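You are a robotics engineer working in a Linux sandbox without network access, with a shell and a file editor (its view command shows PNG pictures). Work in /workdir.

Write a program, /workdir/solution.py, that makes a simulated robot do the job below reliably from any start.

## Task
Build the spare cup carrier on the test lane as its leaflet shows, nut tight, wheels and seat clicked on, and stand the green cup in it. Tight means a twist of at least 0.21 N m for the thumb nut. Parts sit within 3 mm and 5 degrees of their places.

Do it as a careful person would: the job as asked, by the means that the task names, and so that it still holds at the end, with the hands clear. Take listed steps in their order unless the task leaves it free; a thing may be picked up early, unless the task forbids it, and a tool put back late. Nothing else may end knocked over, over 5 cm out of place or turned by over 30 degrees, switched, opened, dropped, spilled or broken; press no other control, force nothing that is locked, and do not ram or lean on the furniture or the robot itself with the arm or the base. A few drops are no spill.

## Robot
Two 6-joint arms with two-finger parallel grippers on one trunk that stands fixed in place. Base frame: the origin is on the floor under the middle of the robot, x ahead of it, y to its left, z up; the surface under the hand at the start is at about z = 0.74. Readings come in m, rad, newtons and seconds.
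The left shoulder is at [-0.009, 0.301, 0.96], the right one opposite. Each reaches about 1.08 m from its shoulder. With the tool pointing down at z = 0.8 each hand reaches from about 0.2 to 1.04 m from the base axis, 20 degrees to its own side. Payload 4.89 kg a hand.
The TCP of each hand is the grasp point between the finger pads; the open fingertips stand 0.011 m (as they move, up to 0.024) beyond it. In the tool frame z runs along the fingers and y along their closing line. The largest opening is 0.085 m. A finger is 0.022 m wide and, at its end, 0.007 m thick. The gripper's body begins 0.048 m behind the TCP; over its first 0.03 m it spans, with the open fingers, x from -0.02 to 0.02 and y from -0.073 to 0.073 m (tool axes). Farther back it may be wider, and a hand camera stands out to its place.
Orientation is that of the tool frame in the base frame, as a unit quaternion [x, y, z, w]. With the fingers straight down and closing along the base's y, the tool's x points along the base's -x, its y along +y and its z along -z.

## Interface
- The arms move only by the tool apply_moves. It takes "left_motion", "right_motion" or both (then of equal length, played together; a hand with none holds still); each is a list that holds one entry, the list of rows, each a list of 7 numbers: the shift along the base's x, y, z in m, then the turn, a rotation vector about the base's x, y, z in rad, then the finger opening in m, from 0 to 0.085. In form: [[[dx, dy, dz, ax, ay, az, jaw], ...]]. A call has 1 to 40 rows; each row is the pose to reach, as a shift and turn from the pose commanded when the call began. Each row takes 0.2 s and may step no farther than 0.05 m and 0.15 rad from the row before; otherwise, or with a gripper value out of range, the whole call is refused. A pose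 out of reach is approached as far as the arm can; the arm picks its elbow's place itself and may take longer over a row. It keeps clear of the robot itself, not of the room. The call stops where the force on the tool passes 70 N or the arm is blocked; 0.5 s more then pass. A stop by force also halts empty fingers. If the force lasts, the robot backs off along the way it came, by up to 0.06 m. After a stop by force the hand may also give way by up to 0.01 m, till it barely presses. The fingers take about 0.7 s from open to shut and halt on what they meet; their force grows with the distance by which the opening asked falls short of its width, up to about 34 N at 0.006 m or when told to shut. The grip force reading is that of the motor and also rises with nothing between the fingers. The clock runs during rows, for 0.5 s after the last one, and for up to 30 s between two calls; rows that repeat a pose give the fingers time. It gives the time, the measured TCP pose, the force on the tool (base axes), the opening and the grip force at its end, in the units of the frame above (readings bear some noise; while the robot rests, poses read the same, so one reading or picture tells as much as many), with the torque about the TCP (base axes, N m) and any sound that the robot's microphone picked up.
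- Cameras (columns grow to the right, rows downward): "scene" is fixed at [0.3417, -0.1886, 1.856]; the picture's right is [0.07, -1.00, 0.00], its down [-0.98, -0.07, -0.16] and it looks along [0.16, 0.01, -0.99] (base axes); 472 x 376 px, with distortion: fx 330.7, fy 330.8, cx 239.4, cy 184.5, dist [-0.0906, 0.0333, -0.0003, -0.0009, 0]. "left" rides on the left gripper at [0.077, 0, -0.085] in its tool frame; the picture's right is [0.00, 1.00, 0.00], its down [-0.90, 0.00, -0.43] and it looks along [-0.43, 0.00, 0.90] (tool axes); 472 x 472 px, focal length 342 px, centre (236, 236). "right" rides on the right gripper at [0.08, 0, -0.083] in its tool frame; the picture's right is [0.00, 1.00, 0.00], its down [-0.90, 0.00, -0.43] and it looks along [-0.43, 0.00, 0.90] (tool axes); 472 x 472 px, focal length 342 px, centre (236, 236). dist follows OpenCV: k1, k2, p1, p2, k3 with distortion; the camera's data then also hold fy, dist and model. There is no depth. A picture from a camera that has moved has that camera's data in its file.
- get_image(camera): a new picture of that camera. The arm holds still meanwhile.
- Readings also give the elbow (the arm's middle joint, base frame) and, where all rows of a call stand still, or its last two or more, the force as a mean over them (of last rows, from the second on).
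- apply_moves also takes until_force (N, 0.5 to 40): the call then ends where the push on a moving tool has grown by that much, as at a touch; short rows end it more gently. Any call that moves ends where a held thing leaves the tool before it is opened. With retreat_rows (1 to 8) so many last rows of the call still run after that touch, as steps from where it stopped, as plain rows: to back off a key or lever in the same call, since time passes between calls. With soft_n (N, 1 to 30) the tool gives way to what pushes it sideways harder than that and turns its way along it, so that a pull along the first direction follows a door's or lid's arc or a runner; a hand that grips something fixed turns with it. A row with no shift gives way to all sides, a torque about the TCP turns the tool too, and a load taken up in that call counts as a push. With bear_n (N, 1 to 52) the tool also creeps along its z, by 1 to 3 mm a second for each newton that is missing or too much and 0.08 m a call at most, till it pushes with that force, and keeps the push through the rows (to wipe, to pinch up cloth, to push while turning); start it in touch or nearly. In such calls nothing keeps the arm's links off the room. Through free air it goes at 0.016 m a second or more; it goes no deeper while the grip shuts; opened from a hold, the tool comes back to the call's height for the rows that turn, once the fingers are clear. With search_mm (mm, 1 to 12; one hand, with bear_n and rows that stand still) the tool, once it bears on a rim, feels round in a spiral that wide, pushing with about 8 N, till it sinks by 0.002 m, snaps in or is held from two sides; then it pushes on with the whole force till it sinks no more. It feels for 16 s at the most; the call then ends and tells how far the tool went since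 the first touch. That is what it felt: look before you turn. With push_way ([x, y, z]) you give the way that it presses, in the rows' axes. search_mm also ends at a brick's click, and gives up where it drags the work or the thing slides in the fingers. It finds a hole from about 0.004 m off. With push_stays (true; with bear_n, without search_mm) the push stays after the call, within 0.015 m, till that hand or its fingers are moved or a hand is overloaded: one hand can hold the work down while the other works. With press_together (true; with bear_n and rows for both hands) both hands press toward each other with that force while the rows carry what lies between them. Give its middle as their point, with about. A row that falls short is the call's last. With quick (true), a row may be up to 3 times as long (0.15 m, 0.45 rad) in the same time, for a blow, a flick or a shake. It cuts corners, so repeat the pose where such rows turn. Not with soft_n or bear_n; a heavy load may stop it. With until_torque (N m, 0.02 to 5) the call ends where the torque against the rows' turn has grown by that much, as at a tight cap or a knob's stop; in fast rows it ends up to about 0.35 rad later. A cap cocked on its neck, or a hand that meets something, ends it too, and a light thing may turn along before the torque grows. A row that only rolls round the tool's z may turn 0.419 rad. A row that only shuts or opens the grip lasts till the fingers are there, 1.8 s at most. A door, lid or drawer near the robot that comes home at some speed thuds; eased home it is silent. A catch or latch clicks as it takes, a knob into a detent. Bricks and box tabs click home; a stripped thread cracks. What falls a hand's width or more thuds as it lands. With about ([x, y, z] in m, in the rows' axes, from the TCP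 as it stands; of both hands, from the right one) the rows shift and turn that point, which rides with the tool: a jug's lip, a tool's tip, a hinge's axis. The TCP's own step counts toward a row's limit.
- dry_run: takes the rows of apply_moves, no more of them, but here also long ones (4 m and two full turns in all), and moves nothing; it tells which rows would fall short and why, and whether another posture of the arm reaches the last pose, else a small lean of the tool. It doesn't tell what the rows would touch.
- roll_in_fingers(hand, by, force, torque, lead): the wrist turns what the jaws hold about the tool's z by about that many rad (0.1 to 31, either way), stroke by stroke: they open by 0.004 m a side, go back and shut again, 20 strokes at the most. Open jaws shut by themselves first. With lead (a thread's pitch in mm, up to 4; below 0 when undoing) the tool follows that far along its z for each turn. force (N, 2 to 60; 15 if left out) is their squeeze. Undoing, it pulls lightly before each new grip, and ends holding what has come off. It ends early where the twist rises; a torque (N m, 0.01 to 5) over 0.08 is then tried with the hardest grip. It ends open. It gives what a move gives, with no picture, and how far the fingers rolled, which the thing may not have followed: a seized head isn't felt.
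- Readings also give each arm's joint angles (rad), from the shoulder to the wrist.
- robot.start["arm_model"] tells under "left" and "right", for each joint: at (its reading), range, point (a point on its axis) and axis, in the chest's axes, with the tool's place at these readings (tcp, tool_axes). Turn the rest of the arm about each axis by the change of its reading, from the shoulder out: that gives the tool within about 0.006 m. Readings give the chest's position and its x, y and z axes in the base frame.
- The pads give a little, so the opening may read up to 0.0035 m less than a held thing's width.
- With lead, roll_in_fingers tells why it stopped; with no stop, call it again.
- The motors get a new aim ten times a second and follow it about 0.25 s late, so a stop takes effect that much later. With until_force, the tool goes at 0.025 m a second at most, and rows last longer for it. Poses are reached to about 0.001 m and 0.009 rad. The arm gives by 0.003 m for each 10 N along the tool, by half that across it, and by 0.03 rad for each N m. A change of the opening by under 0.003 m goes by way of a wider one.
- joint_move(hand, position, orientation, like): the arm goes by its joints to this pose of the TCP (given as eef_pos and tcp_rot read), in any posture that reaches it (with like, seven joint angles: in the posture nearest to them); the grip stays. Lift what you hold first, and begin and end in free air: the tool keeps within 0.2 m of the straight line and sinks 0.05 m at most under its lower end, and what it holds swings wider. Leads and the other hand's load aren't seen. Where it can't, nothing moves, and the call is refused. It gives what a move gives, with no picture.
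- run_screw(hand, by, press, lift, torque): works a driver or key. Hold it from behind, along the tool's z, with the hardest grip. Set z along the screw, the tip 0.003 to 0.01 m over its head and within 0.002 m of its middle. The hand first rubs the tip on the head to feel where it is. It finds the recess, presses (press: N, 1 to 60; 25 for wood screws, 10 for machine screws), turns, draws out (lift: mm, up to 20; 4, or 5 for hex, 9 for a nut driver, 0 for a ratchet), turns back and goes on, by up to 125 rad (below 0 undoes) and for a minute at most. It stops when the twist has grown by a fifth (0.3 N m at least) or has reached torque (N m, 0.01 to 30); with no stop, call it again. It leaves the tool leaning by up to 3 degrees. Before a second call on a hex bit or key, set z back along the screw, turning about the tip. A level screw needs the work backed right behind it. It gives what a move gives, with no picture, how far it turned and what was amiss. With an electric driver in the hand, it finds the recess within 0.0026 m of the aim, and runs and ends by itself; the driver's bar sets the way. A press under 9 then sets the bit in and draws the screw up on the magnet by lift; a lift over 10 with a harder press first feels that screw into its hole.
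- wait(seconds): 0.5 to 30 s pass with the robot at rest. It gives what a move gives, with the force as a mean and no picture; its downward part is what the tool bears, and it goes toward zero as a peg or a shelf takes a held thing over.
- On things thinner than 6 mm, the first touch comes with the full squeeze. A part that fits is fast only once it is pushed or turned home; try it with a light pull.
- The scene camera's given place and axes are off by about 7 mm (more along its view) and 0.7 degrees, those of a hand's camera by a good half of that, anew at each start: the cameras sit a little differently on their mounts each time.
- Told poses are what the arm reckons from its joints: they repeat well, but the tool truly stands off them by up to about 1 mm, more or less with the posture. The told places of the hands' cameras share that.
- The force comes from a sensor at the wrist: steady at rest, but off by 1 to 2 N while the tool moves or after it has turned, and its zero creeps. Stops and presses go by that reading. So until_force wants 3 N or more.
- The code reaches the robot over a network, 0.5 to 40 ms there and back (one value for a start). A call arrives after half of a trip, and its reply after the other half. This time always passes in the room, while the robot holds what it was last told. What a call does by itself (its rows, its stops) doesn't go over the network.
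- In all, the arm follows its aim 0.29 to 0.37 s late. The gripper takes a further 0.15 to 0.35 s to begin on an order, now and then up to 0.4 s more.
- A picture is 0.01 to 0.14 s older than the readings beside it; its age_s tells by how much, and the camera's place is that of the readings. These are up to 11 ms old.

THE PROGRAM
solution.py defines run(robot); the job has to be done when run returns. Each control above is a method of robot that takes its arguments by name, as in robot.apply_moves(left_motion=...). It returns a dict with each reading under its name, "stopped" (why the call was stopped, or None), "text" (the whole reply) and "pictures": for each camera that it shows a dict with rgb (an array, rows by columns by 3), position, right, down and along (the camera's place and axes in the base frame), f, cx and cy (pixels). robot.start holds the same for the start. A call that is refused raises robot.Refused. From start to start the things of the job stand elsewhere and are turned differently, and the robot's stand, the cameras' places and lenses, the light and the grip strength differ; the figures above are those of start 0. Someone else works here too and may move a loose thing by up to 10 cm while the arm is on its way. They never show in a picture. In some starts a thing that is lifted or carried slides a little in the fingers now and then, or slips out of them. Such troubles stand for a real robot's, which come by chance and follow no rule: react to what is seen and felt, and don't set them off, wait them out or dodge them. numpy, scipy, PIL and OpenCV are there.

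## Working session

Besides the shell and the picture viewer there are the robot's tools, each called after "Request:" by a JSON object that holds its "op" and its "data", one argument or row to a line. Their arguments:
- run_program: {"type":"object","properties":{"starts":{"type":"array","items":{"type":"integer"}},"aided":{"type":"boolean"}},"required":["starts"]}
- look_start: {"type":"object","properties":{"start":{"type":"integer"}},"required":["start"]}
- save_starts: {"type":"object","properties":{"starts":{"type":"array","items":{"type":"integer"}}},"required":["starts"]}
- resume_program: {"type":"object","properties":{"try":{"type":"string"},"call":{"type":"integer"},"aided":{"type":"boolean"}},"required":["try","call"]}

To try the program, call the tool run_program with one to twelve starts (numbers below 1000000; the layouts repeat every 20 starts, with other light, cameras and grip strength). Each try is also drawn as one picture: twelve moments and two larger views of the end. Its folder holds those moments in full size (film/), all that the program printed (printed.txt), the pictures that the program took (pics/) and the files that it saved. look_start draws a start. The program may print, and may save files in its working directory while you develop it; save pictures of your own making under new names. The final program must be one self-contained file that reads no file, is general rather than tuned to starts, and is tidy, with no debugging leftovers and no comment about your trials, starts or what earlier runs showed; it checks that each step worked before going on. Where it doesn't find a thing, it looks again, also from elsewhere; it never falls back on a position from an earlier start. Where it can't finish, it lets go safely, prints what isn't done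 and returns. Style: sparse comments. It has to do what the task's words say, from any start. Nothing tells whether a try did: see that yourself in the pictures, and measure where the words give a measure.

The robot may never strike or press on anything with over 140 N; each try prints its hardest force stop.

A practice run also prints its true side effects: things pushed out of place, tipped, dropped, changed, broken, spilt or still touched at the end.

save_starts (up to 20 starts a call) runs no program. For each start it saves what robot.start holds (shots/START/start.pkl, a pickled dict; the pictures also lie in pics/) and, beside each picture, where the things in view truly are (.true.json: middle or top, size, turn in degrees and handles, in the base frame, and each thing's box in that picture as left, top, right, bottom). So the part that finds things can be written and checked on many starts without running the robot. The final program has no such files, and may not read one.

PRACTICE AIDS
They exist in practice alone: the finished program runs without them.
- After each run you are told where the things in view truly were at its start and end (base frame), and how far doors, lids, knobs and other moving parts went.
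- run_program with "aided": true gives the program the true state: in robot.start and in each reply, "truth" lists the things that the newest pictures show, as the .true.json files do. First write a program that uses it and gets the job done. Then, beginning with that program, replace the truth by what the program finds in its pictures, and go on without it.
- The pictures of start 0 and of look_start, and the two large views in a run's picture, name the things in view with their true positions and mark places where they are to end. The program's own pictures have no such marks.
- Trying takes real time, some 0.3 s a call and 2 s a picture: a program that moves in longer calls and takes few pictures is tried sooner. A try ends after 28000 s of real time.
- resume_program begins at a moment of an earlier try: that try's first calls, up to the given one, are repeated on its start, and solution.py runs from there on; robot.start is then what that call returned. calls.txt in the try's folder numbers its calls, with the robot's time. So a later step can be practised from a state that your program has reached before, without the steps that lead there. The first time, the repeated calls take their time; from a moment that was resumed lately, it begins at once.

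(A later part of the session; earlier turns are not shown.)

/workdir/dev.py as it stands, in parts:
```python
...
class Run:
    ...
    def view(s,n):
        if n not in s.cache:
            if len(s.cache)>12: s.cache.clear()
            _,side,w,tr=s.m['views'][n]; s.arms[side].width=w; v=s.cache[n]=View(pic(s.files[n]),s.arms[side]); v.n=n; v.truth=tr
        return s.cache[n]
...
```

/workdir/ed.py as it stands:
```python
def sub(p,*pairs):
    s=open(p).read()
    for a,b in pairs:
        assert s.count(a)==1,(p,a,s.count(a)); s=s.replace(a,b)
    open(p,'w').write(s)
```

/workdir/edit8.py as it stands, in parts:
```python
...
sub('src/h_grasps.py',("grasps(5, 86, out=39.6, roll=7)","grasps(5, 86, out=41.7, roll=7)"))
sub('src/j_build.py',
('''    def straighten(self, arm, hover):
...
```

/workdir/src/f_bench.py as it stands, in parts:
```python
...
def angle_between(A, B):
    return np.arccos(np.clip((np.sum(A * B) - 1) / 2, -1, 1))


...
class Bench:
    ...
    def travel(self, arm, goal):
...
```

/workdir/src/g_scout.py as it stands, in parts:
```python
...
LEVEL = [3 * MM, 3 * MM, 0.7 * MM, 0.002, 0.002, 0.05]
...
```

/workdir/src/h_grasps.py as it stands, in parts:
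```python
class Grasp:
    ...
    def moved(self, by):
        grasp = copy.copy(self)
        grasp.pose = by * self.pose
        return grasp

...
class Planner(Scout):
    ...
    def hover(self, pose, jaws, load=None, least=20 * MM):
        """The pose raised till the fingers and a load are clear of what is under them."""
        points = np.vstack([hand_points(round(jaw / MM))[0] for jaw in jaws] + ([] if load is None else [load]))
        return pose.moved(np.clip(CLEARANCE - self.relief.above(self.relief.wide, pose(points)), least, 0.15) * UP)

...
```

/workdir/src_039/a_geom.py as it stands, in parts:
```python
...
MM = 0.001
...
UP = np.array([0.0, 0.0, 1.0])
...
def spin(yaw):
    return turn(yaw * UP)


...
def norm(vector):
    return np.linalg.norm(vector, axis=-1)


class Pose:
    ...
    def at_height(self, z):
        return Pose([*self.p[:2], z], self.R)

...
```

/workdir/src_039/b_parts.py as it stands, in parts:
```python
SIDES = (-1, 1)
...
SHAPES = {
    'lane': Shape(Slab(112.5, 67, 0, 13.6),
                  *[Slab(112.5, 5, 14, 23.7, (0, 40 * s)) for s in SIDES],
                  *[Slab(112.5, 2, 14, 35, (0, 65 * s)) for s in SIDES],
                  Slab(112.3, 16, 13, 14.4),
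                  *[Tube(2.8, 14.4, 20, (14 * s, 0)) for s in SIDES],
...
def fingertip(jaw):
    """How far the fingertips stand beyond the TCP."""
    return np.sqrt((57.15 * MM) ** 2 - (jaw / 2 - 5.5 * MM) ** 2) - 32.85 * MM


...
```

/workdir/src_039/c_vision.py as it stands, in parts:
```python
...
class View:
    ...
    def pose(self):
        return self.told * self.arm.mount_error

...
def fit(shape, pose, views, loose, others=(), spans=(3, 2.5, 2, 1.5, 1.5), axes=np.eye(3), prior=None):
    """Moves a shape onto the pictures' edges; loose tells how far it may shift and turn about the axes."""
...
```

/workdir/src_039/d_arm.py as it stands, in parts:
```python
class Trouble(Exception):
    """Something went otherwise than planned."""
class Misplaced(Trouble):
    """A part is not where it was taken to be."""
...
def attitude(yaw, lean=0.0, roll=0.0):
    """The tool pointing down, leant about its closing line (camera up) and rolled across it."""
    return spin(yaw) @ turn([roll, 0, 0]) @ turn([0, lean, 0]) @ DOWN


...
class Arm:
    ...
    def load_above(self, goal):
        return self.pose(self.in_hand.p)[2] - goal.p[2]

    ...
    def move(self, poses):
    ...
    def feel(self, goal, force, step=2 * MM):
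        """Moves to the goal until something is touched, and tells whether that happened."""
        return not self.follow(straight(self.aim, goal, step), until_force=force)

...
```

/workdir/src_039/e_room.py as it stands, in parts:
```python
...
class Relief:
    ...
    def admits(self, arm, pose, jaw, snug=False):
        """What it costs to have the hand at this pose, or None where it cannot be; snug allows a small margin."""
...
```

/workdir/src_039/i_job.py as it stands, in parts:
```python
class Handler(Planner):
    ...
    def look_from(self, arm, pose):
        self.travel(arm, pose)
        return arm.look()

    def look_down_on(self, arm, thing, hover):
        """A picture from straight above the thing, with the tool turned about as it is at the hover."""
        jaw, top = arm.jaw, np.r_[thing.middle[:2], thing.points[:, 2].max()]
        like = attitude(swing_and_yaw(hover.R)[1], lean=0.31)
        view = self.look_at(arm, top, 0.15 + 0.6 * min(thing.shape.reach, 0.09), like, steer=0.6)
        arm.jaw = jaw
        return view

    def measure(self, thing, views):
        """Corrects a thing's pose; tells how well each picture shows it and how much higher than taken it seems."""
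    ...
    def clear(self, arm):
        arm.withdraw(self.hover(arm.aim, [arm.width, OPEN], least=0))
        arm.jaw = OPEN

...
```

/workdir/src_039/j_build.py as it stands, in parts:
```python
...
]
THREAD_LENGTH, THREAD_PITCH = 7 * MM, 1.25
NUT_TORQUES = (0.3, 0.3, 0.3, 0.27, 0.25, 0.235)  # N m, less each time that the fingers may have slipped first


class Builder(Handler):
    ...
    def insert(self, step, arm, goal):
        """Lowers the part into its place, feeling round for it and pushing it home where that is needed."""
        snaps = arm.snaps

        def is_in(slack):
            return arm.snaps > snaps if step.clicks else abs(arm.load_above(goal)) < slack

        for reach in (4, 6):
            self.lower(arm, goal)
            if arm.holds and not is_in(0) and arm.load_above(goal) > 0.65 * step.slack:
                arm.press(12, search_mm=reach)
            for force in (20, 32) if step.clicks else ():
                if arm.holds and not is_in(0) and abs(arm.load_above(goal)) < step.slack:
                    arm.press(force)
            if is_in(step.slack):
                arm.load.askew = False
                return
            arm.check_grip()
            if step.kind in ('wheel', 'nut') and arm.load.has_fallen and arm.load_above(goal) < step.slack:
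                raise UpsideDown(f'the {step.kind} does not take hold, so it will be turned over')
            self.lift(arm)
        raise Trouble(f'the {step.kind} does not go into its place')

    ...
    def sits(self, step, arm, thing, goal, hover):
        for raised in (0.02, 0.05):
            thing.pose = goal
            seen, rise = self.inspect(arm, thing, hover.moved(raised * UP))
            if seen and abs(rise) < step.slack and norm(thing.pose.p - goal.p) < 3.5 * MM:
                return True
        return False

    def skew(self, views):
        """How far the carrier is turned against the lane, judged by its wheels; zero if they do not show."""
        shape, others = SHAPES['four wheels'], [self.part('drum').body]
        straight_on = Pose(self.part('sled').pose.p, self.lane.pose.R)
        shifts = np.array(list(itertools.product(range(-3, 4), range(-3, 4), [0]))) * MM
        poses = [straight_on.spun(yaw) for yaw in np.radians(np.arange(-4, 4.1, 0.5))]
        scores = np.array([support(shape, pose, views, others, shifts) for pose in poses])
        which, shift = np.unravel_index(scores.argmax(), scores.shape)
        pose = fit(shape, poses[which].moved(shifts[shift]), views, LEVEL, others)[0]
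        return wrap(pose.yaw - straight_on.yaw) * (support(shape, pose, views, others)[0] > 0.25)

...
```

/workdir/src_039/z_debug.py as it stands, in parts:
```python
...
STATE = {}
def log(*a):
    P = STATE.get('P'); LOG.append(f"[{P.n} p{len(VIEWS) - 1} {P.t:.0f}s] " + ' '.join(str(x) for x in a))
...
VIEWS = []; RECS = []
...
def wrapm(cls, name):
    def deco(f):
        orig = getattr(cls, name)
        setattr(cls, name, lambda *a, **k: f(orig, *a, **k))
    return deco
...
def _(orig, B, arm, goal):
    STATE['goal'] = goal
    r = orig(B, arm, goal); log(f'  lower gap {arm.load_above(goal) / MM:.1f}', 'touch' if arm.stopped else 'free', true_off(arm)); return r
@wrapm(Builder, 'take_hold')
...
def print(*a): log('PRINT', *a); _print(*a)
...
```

```bash
cd /workdir && for f in runs/03[2-9]_start*/log.txt runs/043*/log.txt; do echo -n "$(dirname $f | cut -c6-) "; awk '/STEP seal/,/STEP nut/' $f | grep -E "pick seal|hold seal|lower gap|PRESS|measure seal" | sed -E 's/^\[[^]]*\] +//; s/ rot \[[^]]*\]//; s/ d \[[^]]*\]//; s/measure seal \[[^]]*\]/M/; s/ +/ /g; s/pick seal (left|right)//; s/cost.*//; s/lower gap/L/; s/hold seal/H/;s/ w [0-9.\/]+//' | tr '\n' '|' | cut -c1-330; echo; done
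```

```text
032_start46  lean 10 |M rise -0.5 lane [ 98.31 -129.66 9.54] |M rise -0.9 lane [ 98.12 -129.81 9.54] |H 0.79 true [ 1.5 -1.7 0.2] tilt 0|L 2.9 touch true [ 1.3 -1.5 0.4] tilt 1|M rise -0.9 lane [-1.54 -0.8 30.8 ] |L 0.3 touch true [ 0.1 -0. -0.6] tilt 0|

032_start47 
032_start48  lean 10 |M rise -0.5 lane [ 174.95 -112.98 9.45] |M rise -1.3 lane [ 174.5 -112.97 9.46] |H 0.84 true [-2.2 -1.9 -0.6] tilt 0|L 3.2 touch true [-2.2 -1.9 0. ] tilt 1|M rise 0.7 lane [ 1.17 2.53 30.8 ] |L 1.7 touch true [-0.3 -0.5 -0.2] tilt 1|

032_start49  lean 20 |M rise -1.1 lane [ 105.1 -132.57 9.96] |M rise -1.0 lane [ 104.92 -132.32 9.96] | lean 15 |M rise 0.2 lane [ 75.55 -87.6 28.28] |M rise 0.2 lane [ 75.47 -87.7 28.47] |H 0.78 true [ 0. 2. -0.4] tilt 1|L 2.9 touch true [-0.2 2.6 -0.9] tilt 1|M rise 0.1 lane [-2.61 -2.24 30.81] |L 1.2 touch true [ 0.2 -1.3 0.3] tilt 1|

032_start50 
032_start51 
033_start37  lean 10 |M rise -0.5 lane [ 116.45 -135.6 9.71] |M rise -1.2 lane [ 116.57 -135.65 9.71] |H 0.78 true [ 0.9 -1.3 -0.7] tilt 1|L 2.9 touch true [ 0.3 -1.2 0.3] tilt 1|M rise -0.7 lane [ 0.39 -0.83 30.8 ] |L 0.5 touch true [0.7 0.6 0.6] tilt 0|

033_start38  lean 10 |M rise -0.3 lane [ 57.45 -128.73 9.79] |M rise -0.7 lane [ 57.23 -128.69 9.79] |H 0.73 true [0.7 0.6 0.4] tilt 1|L 4.0 touch true [0.6 0.8 0.4] tilt 1|M rise 0.2 lane [-1.2 -1.55 30.8 ] |L -0.6 touch true [-0.3 -0.4 -0.5] tilt 0|

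033_start39  lean 10 |M rise -0.4 lane [ 81.38 -148.52 9.35] |M rise -0.7 lane [ 81.12 -148.72 9.35] |H 0.77 true [-2.1 -1.7 -0.1] tilt 0|L 3.4 touch true [-2.1 -1.6 -0.8] tilt 2|M rise 0.1 lane [ 1.29 0.79 30.8 ] |L 0.3 touch true [ 0.3 -1. -0.6] tilt 0|

033_start52  lean 10 |M rise -0.7 lane [ 114.88 -124.93 9.4 ] |M rise -0.8 lane [ 114.92 -125.02 9.4 ] |H 0.62 true [ 0.4 0.4 -0.5] tilt 1|L 2.0 touch true [-0.2 1.3 -0.8] tilt 1|M rise -0.8 lane [ 0.7 0.08 30.8 ] |L 4.9 touch true [-0.2 -0.7 4. ] tilt 0|PRESS 12 4 gap 4.2 18s true [-0.2 -0.9 4.3] tilt 0 F [-0.6 -1.5 1.7]|

033_start53  lean 10 |M rise -0.6 lane [ 34.17 -140.79 9.48] |M rise -0.6 lane [ 34.43 -140.59 9.48] |H 0.83 true [-2.6 -0.9 -0.9] tilt 0|L 3.0 touch true [-2.2 -0.8 -0.2] tilt 1|M rise 1.1 lane [-1.14 1.61 30.8 ] |L 1.6 touch true [0.7 1.9 0.7] tilt 1|

033_start54  lean 10 |M rise -0.5 lane [ 116.98 -137.2 9.52] |M rise -0.7 lane [ 117.06 -137.27 9.52] |H 0.60 true [-0.6 1.3 -0.7] tilt 0|L 2.4 touch true [-0.6 1.2 -0.4] tilt 1|M rise 0.3 lane [ 1.99 -0.51 30.8 ] |L 0.4 touch true [ 0.5 -0.2 -0.5] tilt 0|

034_start55  lean 10 |M rise -1.0 lane [ 91.72 -136.94 9.58] |M rise -0.7 lane [ 91.31 -136.74 9.58] |H 0.64 true [0.3 1.5 0.2] tilt 1|L 3.1 touch true [-0.3 1.5 0.3] tilt 1|M rise -1.5 lane [ 0.05 2.66 30.8 ] |L 0.4 touch true [-0.4 -0.1 -0.5] tilt 0|

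034_start56  lean 10 |M rise -0.9 lane [ 143.29 -119.18 9.87] |M rise -1.1 lane [ 143.3 -119.09 9.87] |H 0.61 true [-0.5 -0.1 -0.2] tilt 0|L 2.7 touch true [-0.6 0.3 -0.1] tilt 1|M rise 0.5 lane [ 1.04 -2.45 30.8 ] |L 0.4 touch true [ 0.1 -0.8 -0.5] tilt 0|

034_start57 
034_start58  lean 10 |M rise -0.5 lane [ 57.31 -128.94 9.62] |M rise -0.6 lane [ 57.27 -128.99 9.62] |H 0.61 true [ 0.2 1.8 -3.5] tilt 8|L -2.7 touch true [ 2.1 1.7 -6.1] tilt 3|M rise 1.2 lane [ 1.64 -0.23 30.8 ] |L 1.8 touch true [-0.8 -0. -0.1] tilt 1|

034_start59  lean 10 |M rise -0.8 lane [ 81.44 -148.69 9.76] |M rise -1.0 lane [ 81.35 -148.67 9.76] |H 0.64 true [-0.7 1.6 -0.8] tilt 0|L 2.9 touch true [-1.1 1. 0. ] tilt 1|M rise 0.1 lane [ 1.71 0.34 30.8 ] |L 0.4 touch true [ 0.1 -0.6 0.5] tilt 0|

034_start60  lean 10 |M rise -0.6 lane [ 76.78 -142.02 9.72] |M rise -0.8 lane [ 76.55 -141.87 9.72] |H 0.76 true [ 2.4 0.3 -0.4] tilt 0|L 2.0 touch true [ 1.3 0.6 -0.4] tilt 1|M rise -0.2 lane [-2.41 -0.39 30.8 ] |L 0.3 touch true [-1.1 0. -0.6] tilt 0|

035_start57 
036_start57 
037_start61 
037_start62  lean 10 |M rise -0.7 lane [ -1.94 -131.87 9.77] |M rise -0.8 lane [ -2.02 -131.97 9.77] |H 0.79 true [ 0.6 -0.3 3.7] tilt 6|L 4.1 touch true [ 0.5 -0.3 1.6] tilt 2|M rise 0.2 lane [ 1.04 0.38 30.8 ] |L -0.2 touch true [ 0.1 -0.3 -1.1] tilt 0|

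037_start63  lean 10 |M rise -1.0 lane [ 171.88 -126.86 9.9 ] |M rise -0.9 lane [ 172.01 -126.82 9.9 ] |H 0.62 true [-2.7 -0.2 9.8] tilt 0|L 12.8 touch true [-4. -0.7 9.5] tilt 0|PRESS 12 4 gap 11.8 18s true [-2.9 -0.4 7.7] tilt 3 F [-0.7 -1.5 3.2]|H 0.62 true [-1.2 0.8 -0.6] tilt 5|L 1.9 touch true [-2.3 0.4 -1.7] tilt 2|M rise 0.8 lane [ 

037_start64  lean 10 |M rise -0.2 lane [ 42.26 -126.59 9.68] |M rise -0.4 lane [ 42. -126.57 9.68] |H 0.67 true [ 2. -1.6 -0.3] tilt 0|L 2.3 touch true [ 1.2 -1.9 -0.1] tilt 0|M rise -0.6 lane [-0.5 -1.98 30.8 ] |L 0.4 touch true [-0.3 -2.3 -0.5] tilt 0|

037_start65  lean 10 |M rise -0.9 lane [ 124.08 -139.2 9.76] |M rise -0.8 lane [ 124.14 -139.08 9.76] |H 0.82 true [-2.1 -1.1 -0.5] tilt 0|L 2.5 touch true [-2.1 -1.6 -0.6] tilt 1|M rise 0.6 lane [-0.57 1.53 30.8 ] |L 0.4 touch true [ 0.3 -0.7 -0.5] tilt 1|

037_start66  lean 10 |M rise -0.8 lane [ 98.41 -130.52 9.95] |M rise -1.1 lane [ 98.53 -130.59 9.95] | lean 5 |M rise -0.2 lane [ 29.29 -129.24 4.73] |M rise -0.1 lane [ 29.04 -128.82 4.62] |H 0.81 true [ 0.7 -1.8 0.3] tilt 2|L 3.9 touch true [ 0.9 -1.8 0.4] tilt 2|M rise -0.6 lane [-0.15 0.44 30.8 ] |L -0.5 touch true [ 1.2 -0. -1.4] tilt 

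039_start72  lean 10 |M rise -0.9 lane [ 115.31 -125.16 9.76] |M rise -1.2 lane [ 115.32 -124.98 9.76] |H 0.78 true [ 1.1 -2.4 -0.6] tilt 0|L 2.8 touch true [ 0.2 -2.5 0.2] tilt 1|M rise 0.1 lane [ 0.24 -0.64 30.8 ] |L 0.3 touch true [ 0.1 -0.3 -0.6] tilt 0|

039_start73  lean 10 |M rise -0.7 lane [ 34.8 -140.45 9.77] |M rise -1.2 lane [ 34.84 -140.45 9.77] |H 0.81 true [-0.4 -2.2 -0. ] tilt 0|L 2.7 touch true [-0.7 -2.1 -0.1] tilt 1|M rise 0.5 lane [-0.41 0.51 30.8 ] |L 1.2 touch true [0.8 0.6 0.3] tilt 1|

039_start74  lean 10 |M rise -0.2 lane [ 118.48 -136.18 9.57] |M rise -0.8 lane [ 118.12 -136.14 9.57] |H 0.55 true [-0. 1.1 0.1] tilt 0|L 2.8 touch true [-0.6 1.6 -0. ] tilt 1|M rise -1.0 lane [-0.51 0.98 30.8 ] |L 0.7 touch true [ 0. -0.4 -0.2] tilt 0|

039_start75  lean 10 |M rise -0.8 lane [ 90.53 -136.74 9.74] |M rise -0.8 lane [ 90.39 -136.62 9.74] |H 0.73 true [ 0. 0.7 -0.6] tilt 0|L 4.1 touch true [-0.2 -0.1 -0.7] tilt 1|M rise 0.2 lane [-1.9 0.29 30.8 ] |L 0.9 touch true [ 1.2 -0.4 0. ] tilt 1|

039_start76  lean 10 |M rise -0.4 lane [ 142.93 -118.77 9.63] |M rise -1.0 lane [ 143.3 -118.85 9.63] |H 0.75 true [1.7 0.6 0.6] tilt 0|L 2.0 touch true [ 1.1 0.6 -0.6] tilt 1|M rise -0.6 lane [-1.88 1.02 30.8 ] |L 4.5 touch true [-0.4 -1.1 4.6] tilt 0|PRESS 12 4 gap 0.4 18s true [ 0.6 -0.4 0.5] tilt 0 F [-1.1 -0.3 2. ]|

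039_start77  lean 10 |M rise -0.5 lane [ 115.7 -134.95 9.82] |M rise -1.0 lane [ 115.85 -134.94 9.82] |H 0.78 true [ 0.5 -1.7 -1. ] tilt 0|L 3.2 touch true [ 0.5 -1.1 -0.4] tilt 1|M rise -0.8 lane [-0.86 -0.73 30.8 ] |L 0.5 touch true [ 0.3 -1.4 0.6] tilt 0|

043_start104  lean 10 |M rise -0.8 lane [ 41.39 -127.22 9.61] |M rise -0.8 lane [ 41.61 -127.07 9.61] |H 0.66 true [ 0.8 -0.6 2.6] tilt 5|L 5.2 touch true [-0.4 -1. 2.6] tilt 2|PRESS 12 4 gap 4.5 18s true [-0.5 -0.9 0.7] tilt 1 F [0.2 0.6 1.6]|M rise 0.8 lane [-3.22 -1.85 30.8 ] |L 20.1 touch true [-0. -0.4 0.2] tilt 1|PRESS 12 4 gap 1.7 4s 

043_start84  lean 10 |M rise -0.7 lane [ 43.01 -125.46 9.63] |M rise -1.3 lane [ 42.9 -125.73 9.63] |H 0.77 true [-0.2 0.1 -0.2] tilt 1|L 3.8 touch true [-1.1 0.3 0.9] tilt 2|M rise -1.3 lane [ 0.71 -0.99 30.8 ] |L 0.1 touch true [ 0.1 -2.1 0.2] tilt 0|
```

```bash
cd /workdir && cat > t63.py <<'EOF'
from dev import *
rows=[]
for d in sorted(glob.glob('runs/0[2-4]*_start*')):
    if int(d[5:8])<26 or not glob.glob(d+'/meta.pkl'): continue
    try: r=Run(d)
    except Exception as e: continue
    T=lambda n,name:[t for t in r.m['views'][n][3] or [] if t['name']==name]
    recs=[x for x in r.recs if x[0]=='measure' and x[1]=='seal' and norm((x[3].p-r.lane.p)[:2])<0.01]
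    if not recs: continue
    tag,kind,ns,p,oth=recs[-1]
    a,b=T(ns[0],'drum seal'),T(ns[0],'carrier sled')
    if not(a and b): continue
    off=(np.array(a[0]['centre'])-b[0]['centre'])*1000
    vs=[r.view(n) for n in ns]; sled=[q for k,q in oth if k=='sled'][0]
    others=[(SHAPES[k],q) for k,q in oth if k in('wheel','clamp','lane')]
    ms=[]
    for use in (vs[:1],vs):
        s2=fit(SHAPES['sled'],sled,use,LEVEL,others+[(SHAPES['seal'],p)],(4,3,2,2,1.5))[0]
        p2=fit(SHAPES['seal'],p,use,LEVEL,others+[(SHAPES['sled'],s2)],(4,3,2,2,1.5))[0]
        ms.append(((p2.p-s2.p)*1000)[:2].round(1))
    later=[(np.array(T(n,'drum seal')[0]['centre'])-T(n,'carrier sled')[0]['centre'])*1000 for n in range(ns[-1],len(r.m['views'])) if T(n,'drum seal') and T(n,'carrier sled')]
    dz=[T(n,'carrier drum')[0]['centre'][2] for n in range(len(r.m['views'])) if T(n,'carrier drum')][-1]
    print(d[5:],'true',off.round(1),a[0]['tilt'],'old',((p.p-sled.p)*1000)[:2].round(1),'top',ms[0],'both',ms[1],'later',later[-1].round(1) if later else '',dz,flush=True)
print(a[0])
EOF
timeout 280 python3 t63.py
```

```text
026_start32 true [  0.   1. -11.] 0 old [-0.7  0.1] top [-0.6  0.3] both [-0.5  0.4] later [  0.   0. -11.] 0.795
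026_start33 true [-2. -1. -9.] 2 old [-2.3 -0.8] top [-2.1 -0.6] both [-2.3 -0.8] later [ -1.  -1. -11.] 0.795
026_start35 true [  0.   1. -11.] 0 old [0.1 0.1] top [0.2 0.3] both [0.5 0.1] later [  0.   0. -11.] 0.795
026_start36 true [  0.   2. -10.] 1 old [0.2 1.2] top [0.3 1.4] both [0.3 1.5] later [  0.   0. -11.] 0.795
027_start41 true [  1.   0. -10.] 1 old [ 0.4 -1.4] top [ 0.7 -1.5] both [ 0.7 -0.8] later [  1.   0. -11.] 0.795
027_start43 true [  2.   0. -10.] 1 old [1.  0.6] top [1.6 0.4] both [1.6 0.3] later [  2.   0. -10.] 0.774
027_start45 true [ -1.   1. -10.] 1 old [-0.5  1.1] top [-0.4  1.3] both [-0.4  1.2] later [  0.   0. -11.] 0.795
032_start46 true [  1.   0. -11.] 0 old [ 0.6 -0.2] top [0.6 0.1] both [ 0.4 -0.2] later [  0.   0. -11.] 0.795
032_start48 true [ -2.   0. -10.] 2 old [-2.2  0.2] top [-1.9 -0.2] both [-2.  -0.2] later [  0.   0. -11.] 0.795
032_start49 true [  1.  -1. -10.] 1 old [ 1.7 -0.3] top [ 0.8 -0.8] both [ 0.8 -1. ] later [  0.   0. -11.] 0.795
033_start37 true [ -1.   0. -11.] 0 old [-0.7 -0.3] top [-0.6 -0.3] both [-0.8 -0.2] later [  0.   0. -11.] 0.795
033_start38 true [  1.   0. -10.] 1 old [ 0.8 -0.3] top [ 0.8 -0.4] both [ 0.7 -0.4] later [  0.  -1. -11.] 0.795
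033_start39 true [ -1.   0. -10.] 1 old [-0.8  0. ] top [-0.6 -0.3] both [-0.7 -0.3] later [  0.   0. -11.] 0.795
033_start52 true [ -1.   0. -11.] 0 old [-0.2  0.4] top [-0.4  0.4] both [-0.2  0.5] later [  0.   1. -11.] 0.795
033_start53 true [ -2.  -1. -10.] 1 old [-1.5 -1.2] top [-1.1 -1.6] both [-1.2 -1.6] later [ -1.  -1. -11.] 0.795
033_start54 true [ -1.   2. -10.] 1 old [0.1 0.6] top [-0.1  0.8] both [0.  0.8] later [  0.   0. -11.] 0.795
034_start55 true [ -1.   0. -10.] 1 old [-1.7  0.2] top [-1.8 -0.1] both [-1.5  0.1] later [ -1.   0. -11.] 0.795
034_start56 true [  1.   1. -10.] 1 old [0.9 0.5] top [1.  0.9] both [1.  0.8] later [  0.   1. -11.] 0.795
034_start58 true [ 1.  2. -9.] 2 old [-0.8  1.4] top [-0.5  1.9] both [-0.5  1.8] later [  1.   1. -11.] 0.795
034_start59 true [  0.   1. -10.] 1 old [-1.6  1.7] top [-1.6  1.4] both [-1.4  1.3] later [  0.   0. -11.] 0.795
034_start60 true [ -1.  -1. -10.] 1 old [-0.3 -1.2] top [-0.4 -1.3] both [-0.4 -1.2] later [  0.  -1. -11.] 0.795
037_start62 true [ -1.   0. -10.] 1 old [-1.   0.4] top [-0.7  0.5] both [-0.9  0.5] later [ -1.   0. -11.] 0.795
037_start63 true [ 3.  0. -9.] 2 old [1.4 2. ] top [1.8 1.6] both [2.  1.6] later [  0.   1. -11.] 0.795
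037_start64 true [  1.   0. -10.] 1 old [1.6 0.9] top [0.8 0.2] both [0.9 0.3] later [  1.   0. -11.] 0.795
037_start65 true [ -1.  -1. -10.] 1 old [-0.6 -0.9] top [-0.7 -1.2] both [-0.7 -1.2] later [ -1.   0. -11.] 0.795
037_start66 true [ -1.   0. -11.] 0 old [-0.1  0.7] top [-0.4  0.1] both [-0.5  0.1] later [  0.   0. -11.] 0.795
039_start72 true [ -1.  -1. -10.] 1 old [-0.6 -0.4] top [-0.5 -0.6] both [-0.6 -0.6] later [ -1.   0. -11.] 0.795
039_start73 true [ -1.  -1. -10.] 1 old [-1.6 -1.5] top [-1.3 -1.4] both [-0.9 -1. ] later [ -1.  -1. -11.] 0.795
039_start74 true [ -1.   1. -11.] 0 old [-0.5  0.5] top [-0.4  0.3] both [-0.3  0.5] later [ -1.   0. -11.] 0.795
039_start75 true [  1.   0. -10.] 1 old [ 0.1 -0.1] top [ 0.2 -0.3] both [ 0.4 -0.4] later [  0.   0. -11.] 0.795
039_start76 true [  0.  -1. -11.] 0 old [ 0.2 -1. ] top [-0.1 -0.9] both [-0. -1.] later [  0.   0. -11.] 0.795
039_start77 true [  0.   0. -11.] 0 old [-0.6  0.1] top [-0.5 -0.4] both [-0.6 -0.3] later [  0.   0. -11.] 0.795
043_start104 true [ 1. -3. -9.] 2 old [ 1.  -2.2] top [ 1.2 -3.2] both [ 1.3 -3.2] later [ 1. -3. -9.] 0.797
043_start84 true [  0.   0. -11.] 0 old [0.5 0.4] top [0.5 0.3] both [0.5 0.3] later [  0.   0. -11.] 0.795
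{'name': 'drum seal', 'centre': [0.583, -0.139, 0.774], 'size': [0.114, 0.114, 0.005], 'yaw': 146.0, 'tilt': 0, 'foot_top_z': [0.771, 0.776]}
```

```bash
cd /workdir && cp -r src src_043 && cat > edit10.py <<'EOF'
from ed import *
sub('src/j_build.py',
("""            if arm.holds and not is_in(0) and arm.load_above(goal) > 0.65 * step.slack:
""","""            if arm.holds and not is_in(0) and arm.load_above(goal) > 0.65 * step.slack and step.kind != 'seal':
"""),
("""    def skew(self, views):
""","""    def push_seal(self, arm, seal, middle):
        \"\"\"Pushes the seal from inside with shut fingers toward the middle, as straight as the posts allow.\"\"\"
        relief, pushes = self.relief, []
        for yaw, side in itertools.product(np.radians(np.arange(0, 360, 5)), SIDES):
            out = side * attitude(yaw)[:, 1]
            end = Pose(middle + PUSH_RADIUS * out + (PUSH_HEIGHT + fingertip(0)) * UP, attitude(yaw))
            gain = (middle - seal.pose.p) @ out
            start = end.moved(-(gain + 3 * MM) * out)
            if gain > 0 and (cost := relief.admits(arm, start, 0)) is not None:
                pushes.append((cost - 2 * gain / MM + 0.2 * angle_between(start.R, arm.aim.R), start, end))
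        if not pushes:
            raise Trouble('there is no way to push the seal')
        _, start, end = min(pushes, key=lambda push: push[0])
        arm.jaw = 0
        self.travel(arm, self.hover(start, [0, arm.width]))
        if not arm.feel(start, 4):
            arm.feel(end, 4, step=MM)
            arm.move([start])
        self.clear(arm)

    def centre(self, arm, seal, sled, hover):
        \"\"\"Brings the seal round its ridge; the drum would pinch one that lies across it.\"\"\"
        for _ in range(4):
            views = [self.look_down_on(arm, seal, hover), self.look_from(arm, hover.moved(0.02 * UP))]
            seen = all(max(self.measure(thing, views)[0]) > 0.3 for thing in (seal, sled))
            middle = sled.pose.at_height(seal.pose.p[2]).p
            if not seen or norm(middle - seal.pose.p) < 1.8 * MM:
                return
            self.push_seal(arm, seal, middle)
        raise Misplaced(seal, 'does not get round its ridge')

    def skew(self, views):
"""),
("""            thing.pose = goal
            if not step.clicks and not self.sits(step, arm, thing, goal, hover):
                raise Misplaced(thing, 'is not seen in its place')
""","""            thing.pose = goal
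            if step.kind == 'seal':
                self.centre(arm, thing, holder, hover)
            if not step.clicks and not self.sits(step, arm, thing, goal, hover):
                raise Misplaced(thing, 'is not seen in its place')
            if step.kind == 'cup' and norm(thing.pose.p - goal.p) > 2.6 * MM:
                raise Trouble('the cup stands off the middle of the seat')
"""),
("""THREAD_LENGTH, THREAD_PITCH = 7 * MM, 1.25
""","""THREAD_LENGTH, THREAD_PITCH = 7 * MM, 1.25
PUSH_RADIUS, PUSH_HEIGHT = 35.6 * MM, 2.9 * MM  # where shut fingertips touch the seal's inside, just over the ridge
"""))
EOF
python3 edit10.py && ./build.sh && cat > debug_cfg.py <<'EOF'
STATE['resume']='/workdir/runs/043_start104/state6.pkl'; STATE['until']=7
def rel():
    T={t['name']:t for t in VIEWS[-1][3] or []}
    return (np.subtract(T['drum seal']['centre'],T['carrier sled']['centre'])*1000).round(1) if 'drum seal' in T and 'carrier sled' in T else None
@wrapm(Builder,'push_seal')
def _(orig,B,arm,seal,middle):
    log('PUSH', ((seal.pose.p-middle)/MM), 'true', rel()); orig(B,arm,seal,middle)
@wrapm(Builder,'centre')
def _(orig,B,arm,seal,sled,hover):
    orig(B,arm,seal,sled,hover); log('CENTRED',(seal.pose.p-sled.pose.p)/MM,'true',rel())
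    for a in (0,1.57,3.6,5.2):
        log('DECENTRE',a)
        B.push_seal(arm,seal,sled.pose.at_height(seal.pose.p[2]).p+spin(a)[:,0]*0.004)
        orig(B,arm,seal,sled,hover); log('CENTRED',(seal.pose.p-sled.pose.p)/MM,'true',rel())
EOF
```

```text
2208 solution.py
```

Request:
{"op": "resume_program", "data": {
  "try": "043_start104",
  "call": 205,
  "aided": true
}}

```text
start 104: the program ran to its end; ended at 501 s after 71 calls; force stops 0; side effects: none; picture: runs/044_start104/film.png
truly, at the start (base frame, m): belt clamp middle [0.625, -0.575, 0.761], turned -16.0 degrees; carrier sled middle [0.459, 0.014, 0.761], turned 83.0 degrees; drum seal middle [0.708, -0.097, 0.752], turned -91.0 degrees; carrier drum middle [0.688, 0.175, 0.759], turned 167.0 degrees; ballast weight middle [0.55, -0.346, 0.751], turned -65.0 degrees; sensor slug middle [0.382, -0.415, 0.753], turned 6.0 degrees; ballast weight middle [0.489, -0.465, 0.751], turned 162.0 degrees; sensor slug middle [0.427, -0.124, 0.753], turned -68.0 degrees; test cup middle [0.714, -0.48, 0.793], turned 19.0 degrees; guide wheel middle [0.379, -0.491, 0.747], turned -97.0 degrees; guide wheel middle [0.314, -0.518, 0.747], turned 49.0 degrees; guide wheel middle [0.527, -0.27, 0.747], turned 157.0 degrees; guide wheel middle [0.57, -0.446, 0.747], turned 121.0 degrees; thumb nut middle [0.495, -0.321, 0.747], turned -115.0 degrees; cup seat middle [0.707, -0.297, 0.754], turned 73.0 degrees; seal rest middle [0.708, -0.097, 0.745], turned -91.0 degrees
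truly, at the end (base frame, m): belt clamp middle [0.582, -0.14, 0.775], turned -89.0 degrees; carrier sled middle [0.583, -0.141, 0.785], turned 91.0 degrees; drum seal middle [0.583, -0.141, 0.774], turned 37.0 degrees; carrier drum middle [0.688, 0.175, 0.759], turned 167.0 degrees; ballast weight middle [0.55, -0.346, 0.751], turned -65.0 degrees; sensor slug middle [0.427, -0.124, 0.753], turned -68.0 degrees; guide wheel middle [0.532, -0.081, 0.779], turned -37.0 degrees; guide wheel middle [0.534, -0.201, 0.779], turned 111.0 degrees; guide wheel middle [0.634, -0.2, 0.779], turned 97.0 degrees; guide wheel middle [0.632, -0.08, 0.779], turned 159.0 degrees; thumb nut middle [0.495, -0.321, 0.747], turned -115.0 degrees; cup seat middle [0.707, -0.297, 0.754], turned 73.0 degrees; seal rest middle [0.709, -0.098, 0.745], turned -89.0 degrees; carrier leaflet middle [0.897, -0.15, 0.873], turned -90.0 degrees
calls 276 sim 501 cpu 11 MB 386
```

```bash
cd /workdir && grep -vE "measure" runs/044_start104/log.txt | cut -c1-200
```

```text
[205 p-1 0s] STEP seal
[211 p1 401s] pick seal right lean 10 cost 0.40 [708. -97. 750.]
[224 p4 421s]    TRUTH seal held [ 586. -139.  815.] tilt 2 off [ 3.   1.7 -0.8] in tool [-3.1 -1.7  0.2]
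[224 p4 421s]   hold seal 0.70 d [-3.79 -0.49 -0.69] rot [ 0.39 -2.2   0.08] w 11.7/12.1 true [ 0.6 -1.3  0.9] tilt 2
[226 p4 428s]   lower gap 3.2 touch true [ 0.6 -0.7  0.6] tilt 2
[232 p6 434s] CENTRED [ 0.43 -0.45  6.3 ] true [  0.   0. -11.]
[232 p6 434s] DECENTRE 0
[232 p6 434s] PUSH [-3.57 -0.45  0.  ] true [  0.   0. -11.]
[242 p8 450s] CENTRED [0.92 0.03 6.3 ] true [  0.   0. -11.]
[242 p8 450s] DECENTRE 1.57
[242 p8 450s] PUSH [ 0.92 -3.97  0.  ] true [  0.   0. -11.]
[252 p10 465s] CENTRED [ 1.16 -0.2   6.3 ] true [  0.   0. -11.]
[252 p10 465s] DECENTRE 3.6
[252 p10 465s] PUSH [4.74 1.57 0.  ] true [  0.   0. -11.]
[262 p12 483s] CENTRED [-0.16 -0.55  6.3 ] true [  0.   0. -11.]
[262 p12 483s] DECENTRE 5.2
[262 p12 483s] PUSH [-2.03  2.99  0.  ] true [  0.   0. -11.]
[272 p14 498s] CENTRED [ 0.25 -0.66  6.3 ] true [  0.   0. -11.]
[276 p16 501s] STEP drum
```

```bash
cd /workdir && cat > debug_cfg.py <<'EOF'
import glob
STATE['resume']='/workdir/runs/043_start104/state6.pkl'; STATE['until']=8
A=[0.0,1.57,3.6,5.0,2.5,0.8][len(glob.glob('/workdir/runs/*_start104'))%6]
def rel():
    T={t['name']:t for t in VIEWS[-1][3] or []}
    return (np.subtract(T['drum seal']['centre'],T['carrier sled']['centre'])*1000).round(1) if 'drum seal' in T and 'carrier sled' in T else None
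@wrapm(Builder,'push_seal')
def _(orig,B,arm,seal,middle):
    log('PUSH', ((seal.pose.p-middle)/MM), 'true', rel()); orig(B,arm,seal,middle)
@wrapm(Arm,'feel')
def _(orig,arm,goal,force,**k):
    r=orig(arm,goal,force,**k)
    if force==4: log('  feel',r,(arm.pose.p-goal.p)/MM,'yaw',np.degrees(arm.pose.yaw).round(),np.array(arm.robot.last[arm.side+'_ft_force']))
    return r
@wrapm(Builder,'centre')
def _(orig,B,arm,seal,sled,hover):
    orig(B,arm,seal,sled,hover); log('CENTRED',(seal.pose.p-sled.pose.p)/MM,'true',rel())
@wrapm(Builder,'insert')
def _(orig,B,step,arm,goal):
    log('OFFSET',A)
    orig(B,step,arm,goal.moved(spin(A)[:,0]*0.004*(step.kind=='seal')))
EOF
```

```text
(no output)
```

Request:
{"op": "resume_program", "data": {
  "try": "043_start104",
  "call": 205,
  "aided": true
}}

```text
start 104: the program ran to its end; ended at 561 s after 100 calls; force stops 0; side effects: none; picture: runs/045_start104/film.png
truly, at the start (base frame, m): belt clamp middle [0.625, -0.575, 0.761], turned -16.0 degrees; carrier sled middle [0.459, 0.014, 0.761], turned 83.0 degrees; drum seal middle [0.708, -0.097, 0.752], turned -91.0 degrees; carrier drum middle [0.688, 0.175, 0.759], turned 167.0 degrees; ballast weight middle [0.55, -0.346, 0.751], turned -65.0 degrees; sensor slug middle [0.382, -0.415, 0.753], turned 6.0 degrees; ballast weight middle [0.489, -0.465, 0.751], turned 162.0 degrees; sensor slug middle [0.427, -0.124, 0.753], turned -68.0 degrees; test cup middle [0.714, -0.48, 0.793], turned 19.0 degrees; guide wheel middle [0.379, -0.491, 0.747], turned -97.0 degrees; guide wheel middle [0.314, -0.518, 0.747], turned 49.0 degrees; guide wheel middle [0.527, -0.27, 0.747], turned 157.0 degrees; guide wheel middle [0.57, -0.446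, 0.747], turned 121.0 degrees; thumb nut middle [0.495, -0.321, 0.747], turned -115.0 degrees; cup seat middle [0.707, -0.297, 0.754], turned 73.0 degrees; seal rest middle [0.708, -0.097, 0.745], turned -91.0 degrees
truly, at the end (base frame, m): belt clamp middle [0.582, -0.14, 0.776], turned -89.0 degrees; carrier sled middle [0.583, -0.141, 0.785], turned 91.0 degrees; drum seal middle [0.583, -0.141, 0.775], turned 37.0 degrees; carrier drum middle [0.583, -0.14, 0.796], turned 91.0 degrees; ballast weight middle [0.55, -0.346, 0.751], turned -65.0 degrees; sensor slug middle [0.427, -0.124, 0.753], turned -68.0 degrees; guide wheel middle [0.532, -0.081, 0.779], turned -36.0 degrees; guide wheel middle [0.534, -0.201, 0.779], turned 111.0 degrees; guide wheel middle [0.634, -0.2, 0.779], turned 98.0 degrees; guide wheel middle [0.632, -0.08, 0.779], turned 160.0 degrees; thumb nut middle [0.495, -0.321, 0.747], turned -115.0 degrees; cup seat middle [0.707, -0.297, 0.754], turned 73.0 degrees; seal rest middle [0.71, -0.097, 0.745], turned -89.0 degrees; carrier leaflet middle [0.897, -0.15, 0.873], turned -90.0 degrees; orange valve cap middle [0.512, 0.37, 0.756], turned 90.0 degrees; yellow valve cap middle [0.512, 0.43, 0.756], turned 90.0 degrees
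the seal does not get round its ridge
calls 305 sim 561 cpu 28 MB 471
```

Request:
{"op": "resume_program", "data": {
  "try": "043_start104",
  "call": 205,
  "aided": true
}}

```text
start 104: the program ran to its end; ended at 499 s after 67 calls; force stops 0; side effects: none; picture: runs/046_start104/film.png
truly, at the start (base frame, m): belt clamp middle [0.625, -0.575, 0.761], turned -16.0 degrees; carrier sled middle [0.459, 0.014, 0.761], turned 83.0 degrees; drum seal middle [0.708, -0.097, 0.752], turned -91.0 degrees; carrier drum middle [0.688, 0.175, 0.759], turned 167.0 degrees; ballast weight middle [0.55, -0.346, 0.751], turned -65.0 degrees; sensor slug middle [0.382, -0.415, 0.753], turned 6.0 degrees; ballast weight middle [0.489, -0.465, 0.751], turned 162.0 degrees; sensor slug middle [0.427, -0.124, 0.753], turned -68.0 degrees; test cup middle [0.714, -0.48, 0.793], turned 19.0 degrees; guide wheel middle [0.379, -0.491, 0.747], turned -97.0 degrees; guide wheel middle [0.314, -0.518, 0.747], turned 49.0 degrees; guide wheel middle [0.527, -0.27, 0.747], turned 157.0 degrees; guide wheel middle [0.57, -0.446, 0.747], turned 121.0 degrees; thumb nut middle [0.495, -0.321, 0.747], turned -115.0 degrees; cup seat middle [0.707, -0.297, 0.754], turned 73.0 degrees; seal rest middle [0.708, -0.097, 0.745], turned -91.0 degrees
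truly, at the end (base frame, m): belt clamp middle [0.581, -0.14, 0.776], turned -90.0 degrees; carrier sled middle [0.581, -0.141, 0.785], turned 90.0 degrees; drum seal middle [0.581, -0.14, 0.774], turned 36.0 degrees; carrier drum middle [0.58, -0.141, 0.795], turned 90.0 degrees; ballast weight middle [0.55, -0.346, 0.751], turned -65.0 degrees; sensor slug middle [0.427, -0.124, 0.753], turned -68.0 degrees; guide wheel middle [0.531, -0.081, 0.779], turned -37.0 degrees; guide wheel middle [0.531, -0.201, 0.779], turned 110.0 degrees; guide wheel middle [0.631, -0.2, 0.779], turned 97.0 degrees; guide wheel middle [0.631, -0.08, 0.779], turned 159.0 degrees; thumb nut middle [0.495, -0.321, 0.747], turned -115.0 degrees; cup seat middle [0.707, -0.297, 0.754], turned 73.0 degrees; seal rest middle [0.711, -0.098, 0.745], turned -88.0 degrees; carrier leaflet middle [0.897, -0.15, 0.873], turned -90.0 degrees; orange valve cap middle [0.512, 0.37, 0.756], turned 90.0 degrees; yellow valve cap middle [0.512, 0.43, 0.756], turned 90.0 degrees
calls 272 sim 499 cpu 13 MB 429
```

Request:
{"op": "resume_program", "data": {
  "try": "043_start104",
  "call": 205,
  "aided": true
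}}

```text
start 104: the program ran to its end; ended at 524 s after 77 calls; force stops 0; side effects: none; picture: runs/047_start104/film.png
truly, at the start (base frame, m): belt clamp middle [0.625, -0.575, 0.761], turned -16.0 degrees; carrier sled middle [0.459, 0.014, 0.761], turned 83.0 degrees; drum seal middle [0.708, -0.097, 0.752], turned -91.0 degrees; carrier drum middle [0.688, 0.175, 0.759], turned 167.0 degrees; ballast weight middle [0.55, -0.346, 0.751], turned -65.0 degrees; sensor slug middle [0.382, -0.415, 0.753], turned 6.0 degrees; ballast weight middle [0.489, -0.465, 0.751], turned 162.0 degrees; sensor slug middle [0.427, -0.124, 0.753], turned -68.0 degrees; test cup middle [0.714, -0.48, 0.793], turned 19.0 degrees; guide wheel middle [0.379, -0.491, 0.747], turned -97.0 degrees; guide wheel middle [0.314, -0.518, 0.747], turned 49.0 degrees; guide wheel middle [0.527, -0.27, 0.747], turned 157.0 degrees; guide wheel middle [0.57, -0.446, 0.747], turned 121.0 degrees; thumb nut middle [0.495, -0.321, 0.747], turned -115.0 degrees; cup seat middle [0.707, -0.297, 0.754], turned 73.0 degrees; seal rest middle [0.708, -0.097, 0.745], turned -91.0 degrees
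truly, at the end (base frame, m): belt clamp middle [0.581, -0.14, 0.776], turned -90.0 degrees; carrier sled middle [0.581, -0.141, 0.785], turned 90.0 degrees; drum seal middle [0.581, -0.14, 0.774], turned 36.0 degrees; carrier drum middle [0.58, -0.141, 0.795], turned 90.0 degrees; ballast weight middle [0.55, -0.346, 0.751], turned -65.0 degrees; guide wheel middle [0.531, -0.081, 0.779], turned -37.0 degrees; guide wheel middle [0.531, -0.201, 0.779], turned 110.0 degrees; guide wheel middle [0.631, -0.2, 0.779], turned 97.0 degrees; guide wheel middle [0.631, -0.08, 0.779], turned 159.0 degrees; thumb nut middle [0.495, -0.321, 0.747], turned -115.0 degrees; cup seat middle [0.707, -0.297, 0.754], turned 73.0 degrees; seal rest middle [0.711, -0.099, 0.745], turned -88.0 degrees; carrier leaflet middle [0.897, -0.15, 0.873], turned -90.0 degrees; orange valve cap middle [0.512, 0.37, 0.756], turned 90.0 degrees; yellow valve cap middle [0.512, 0.43, 0.756], turned 90.0 degrees; red valve cap middle [0.512, 0.49, 0.756], turned 90.0 degrees
calls 282 sim 524 cpu 14 MB 447
```

```bash
cd /workdir && for d in runs/04[5-7]_start104; do echo == $d; grep -vE "measure|TRUTH|pick|hold" $d/log.txt | cut -c1-200; done
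```

```text
== runs/045_start104
[205 p-1 0s] STEP seal
[221 p3 415s] OFFSET 5.0
[226 p4 427s]   lower gap 4.0 touch true [-0.2 -0.2  1.3] tilt 2
[232 p6 433s] PUSH [ 1.36 -4.69  0.  ] true [ 1. -4. -9.]
[235 p6 441s]   feel False [0.28 0.26 0.51] yaw -145.0 [0.  0.2 0.2]
[236 p6 443s]   feel False [ 0.35  0.22 -0.49] yaw -145.0 [ 0.5 -0.4 -0.2]
[242 p8 448s] PUSH [ 0.57 -2.57  0.  ] true [ 1. -2. -9.]
[245 p8 456s]   feel False [0.02 0.16 0.41] yaw -145.0 [ 0.2 -0.3 -0.3]
[246 p8 458s]   feel False [0.63 0.31 0.11] yaw -145.0 [ 0.1 -0.1  0. ]
[252 p10 463s] PUSH [ 0.61 -2.16  0.  ] true [  0.  -2. -10.]
[255 p10 471s]   feel False [-0.21  0.35 -0.09] yaw -145.0 [-0.1 -0.1 -0.2]
[256 p10 473s]   feel False [ 0.52 -0.14 -0.39] yaw -145.0 [ 0.2 -0.7  0. ]
[262 p12 478s] PUSH [ 0.49 -2.27  0.  ] true [  0.  -2. -10.]
[265 p12 486s]   feel False [ 0.02 -0.25  0.01] yaw -145.0 [ 0.3 -0.3  0. ]
[266 p12 488s]   feel False [-0.33  0.04  0.11] yaw -145.0 [0.3 0.2 0.4]
[268 p12 490s] PRINT the seal does not get round its ridge
[269 p12 492s] FIND seal [ 583. -143.  773.]
[273 p14 497s]     candidates seal 0.60 [ 584. -143.  775.] tilt 1 askew room; seal 0.60 [ 584. -143.  776.] tilt 2 askew room; seal 0.60 [ 584. -143.  775.] tilt 1 askew room; seal 0.29 [ 577. -139. 
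[279 p17 513s]     candidates seal 0.58 [ 583. -143.  774.] tilt 1 askew room; seal 0.58 [ 583. -143.  774.] tilt 1 askew room; seal 0.30 [ 584. -141.  785.] tilt 11 askew room; seal 0.29 [ 584. -142.
[279 p17 513s] FOUND seal [ 583. -143.  774.] tilt 1 cpu 13
[279 p17 513s] STEP drum
[294 p22 540s] OFFSET 5.0
[298 p23 552s]   lower gap 18.9 touch true [-0.1 -0.9  0. ] tilt 0
[299 p23 555s]   PRESS 12 4 d [-0.5  -0.04 18.1 ] gap 0.8 3s true [-0.3 -0.4 -0.1] tilt 1 F [-0.3  0.   1.1]
[305 p25 561s] STEP nut
== runs/046_start104
[205 p-1 0s] STEP seal
[221 p3 416s] OFFSET 2.5
[226 p4 428s]   lower gap -5.7 free true [ 2.3  0.3 -9.2] tilt 1
[232 p6 433s] PUSH [-3.28  2.08  0.  ] true [-4.  3. -9.]
[235 p6 441s]   feel False [ 0.4  -0.22  0.11] yaw -120.0 [ 0.  -0.4  0.5]
[236 p6 443s]   feel False [-0.16 -0.48 -0.39] yaw -120.0 [ 0.1  0.4 -0.1]
[242 p8 447s] CENTRED [-0.99  0.54  6.3 ] true [ -1.   1. -10.]
[246 p10 450s] STEP drum
[261 p15 470s] OFFSET 2.5
[265 p16 482s]   lower gap 18.5 touch true [-0.2 -1.  -0.4] tilt 1
[266 p16 493s]   PRESS 12 4 d [ 2.49  2.67 18.63] gap -0.1 12s true [ 0.2 -0.8  0. ] tilt 0 F [ 0.9 -0.3  0.3]
[272 p18 499s] STEP nut
== runs/047_start104
[205 p-1 0s] STEP seal
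[221 p3 416s] OFFSET 0.8
[226 p4 428s]   lower gap -5.9 free true [ 2.3  0.7 -9.3] tilt 3
[232 p6 434s] PUSH [1.75 2.46 0.  ] true [ 2.  3. -9.]
[235 p6 444s]   feel False [ 0.41 -0.02  0.51] yaw -35.0 [-0.1  0.  -0.1]
[236 p6 446s]   feel False [-0.03  0.32 -0.49] yaw -35.0 [0.4 0.3 0.3]
[242 p8 453s] PUSH [1.42 1.67 0.  ] true [  1.   2. -10.]
[245 p8 463s]   feel False [0.39 0.24 0.41] yaw -45.0 [-0.1 -0.1 -0.5]
[246 p8 465s]   feel False [ 0.06 -0.39  0.41] yaw -45.0 [-0.1  0.4  0.1]
[252 p10 472s] CENTRED [1.04 1.04 6.3 ] true [  1.   2. -10.]
[256 p12 475s] STEP drum
[271 p17 494s] OFFSET 0.8
[275 p18 506s]   lower gap 18.4 touch true [-0.1 -0.5 -0.5] tilt 0
[276 p18 517s]   PRESS 12 4 d [ 1.88  2.66 18.2 ] gap 0.2 10s true [ 0.2 -1.  -0.7] tilt 0 F [1.4 0.9 0. ]
[282 p20 524s] STEP nut
```

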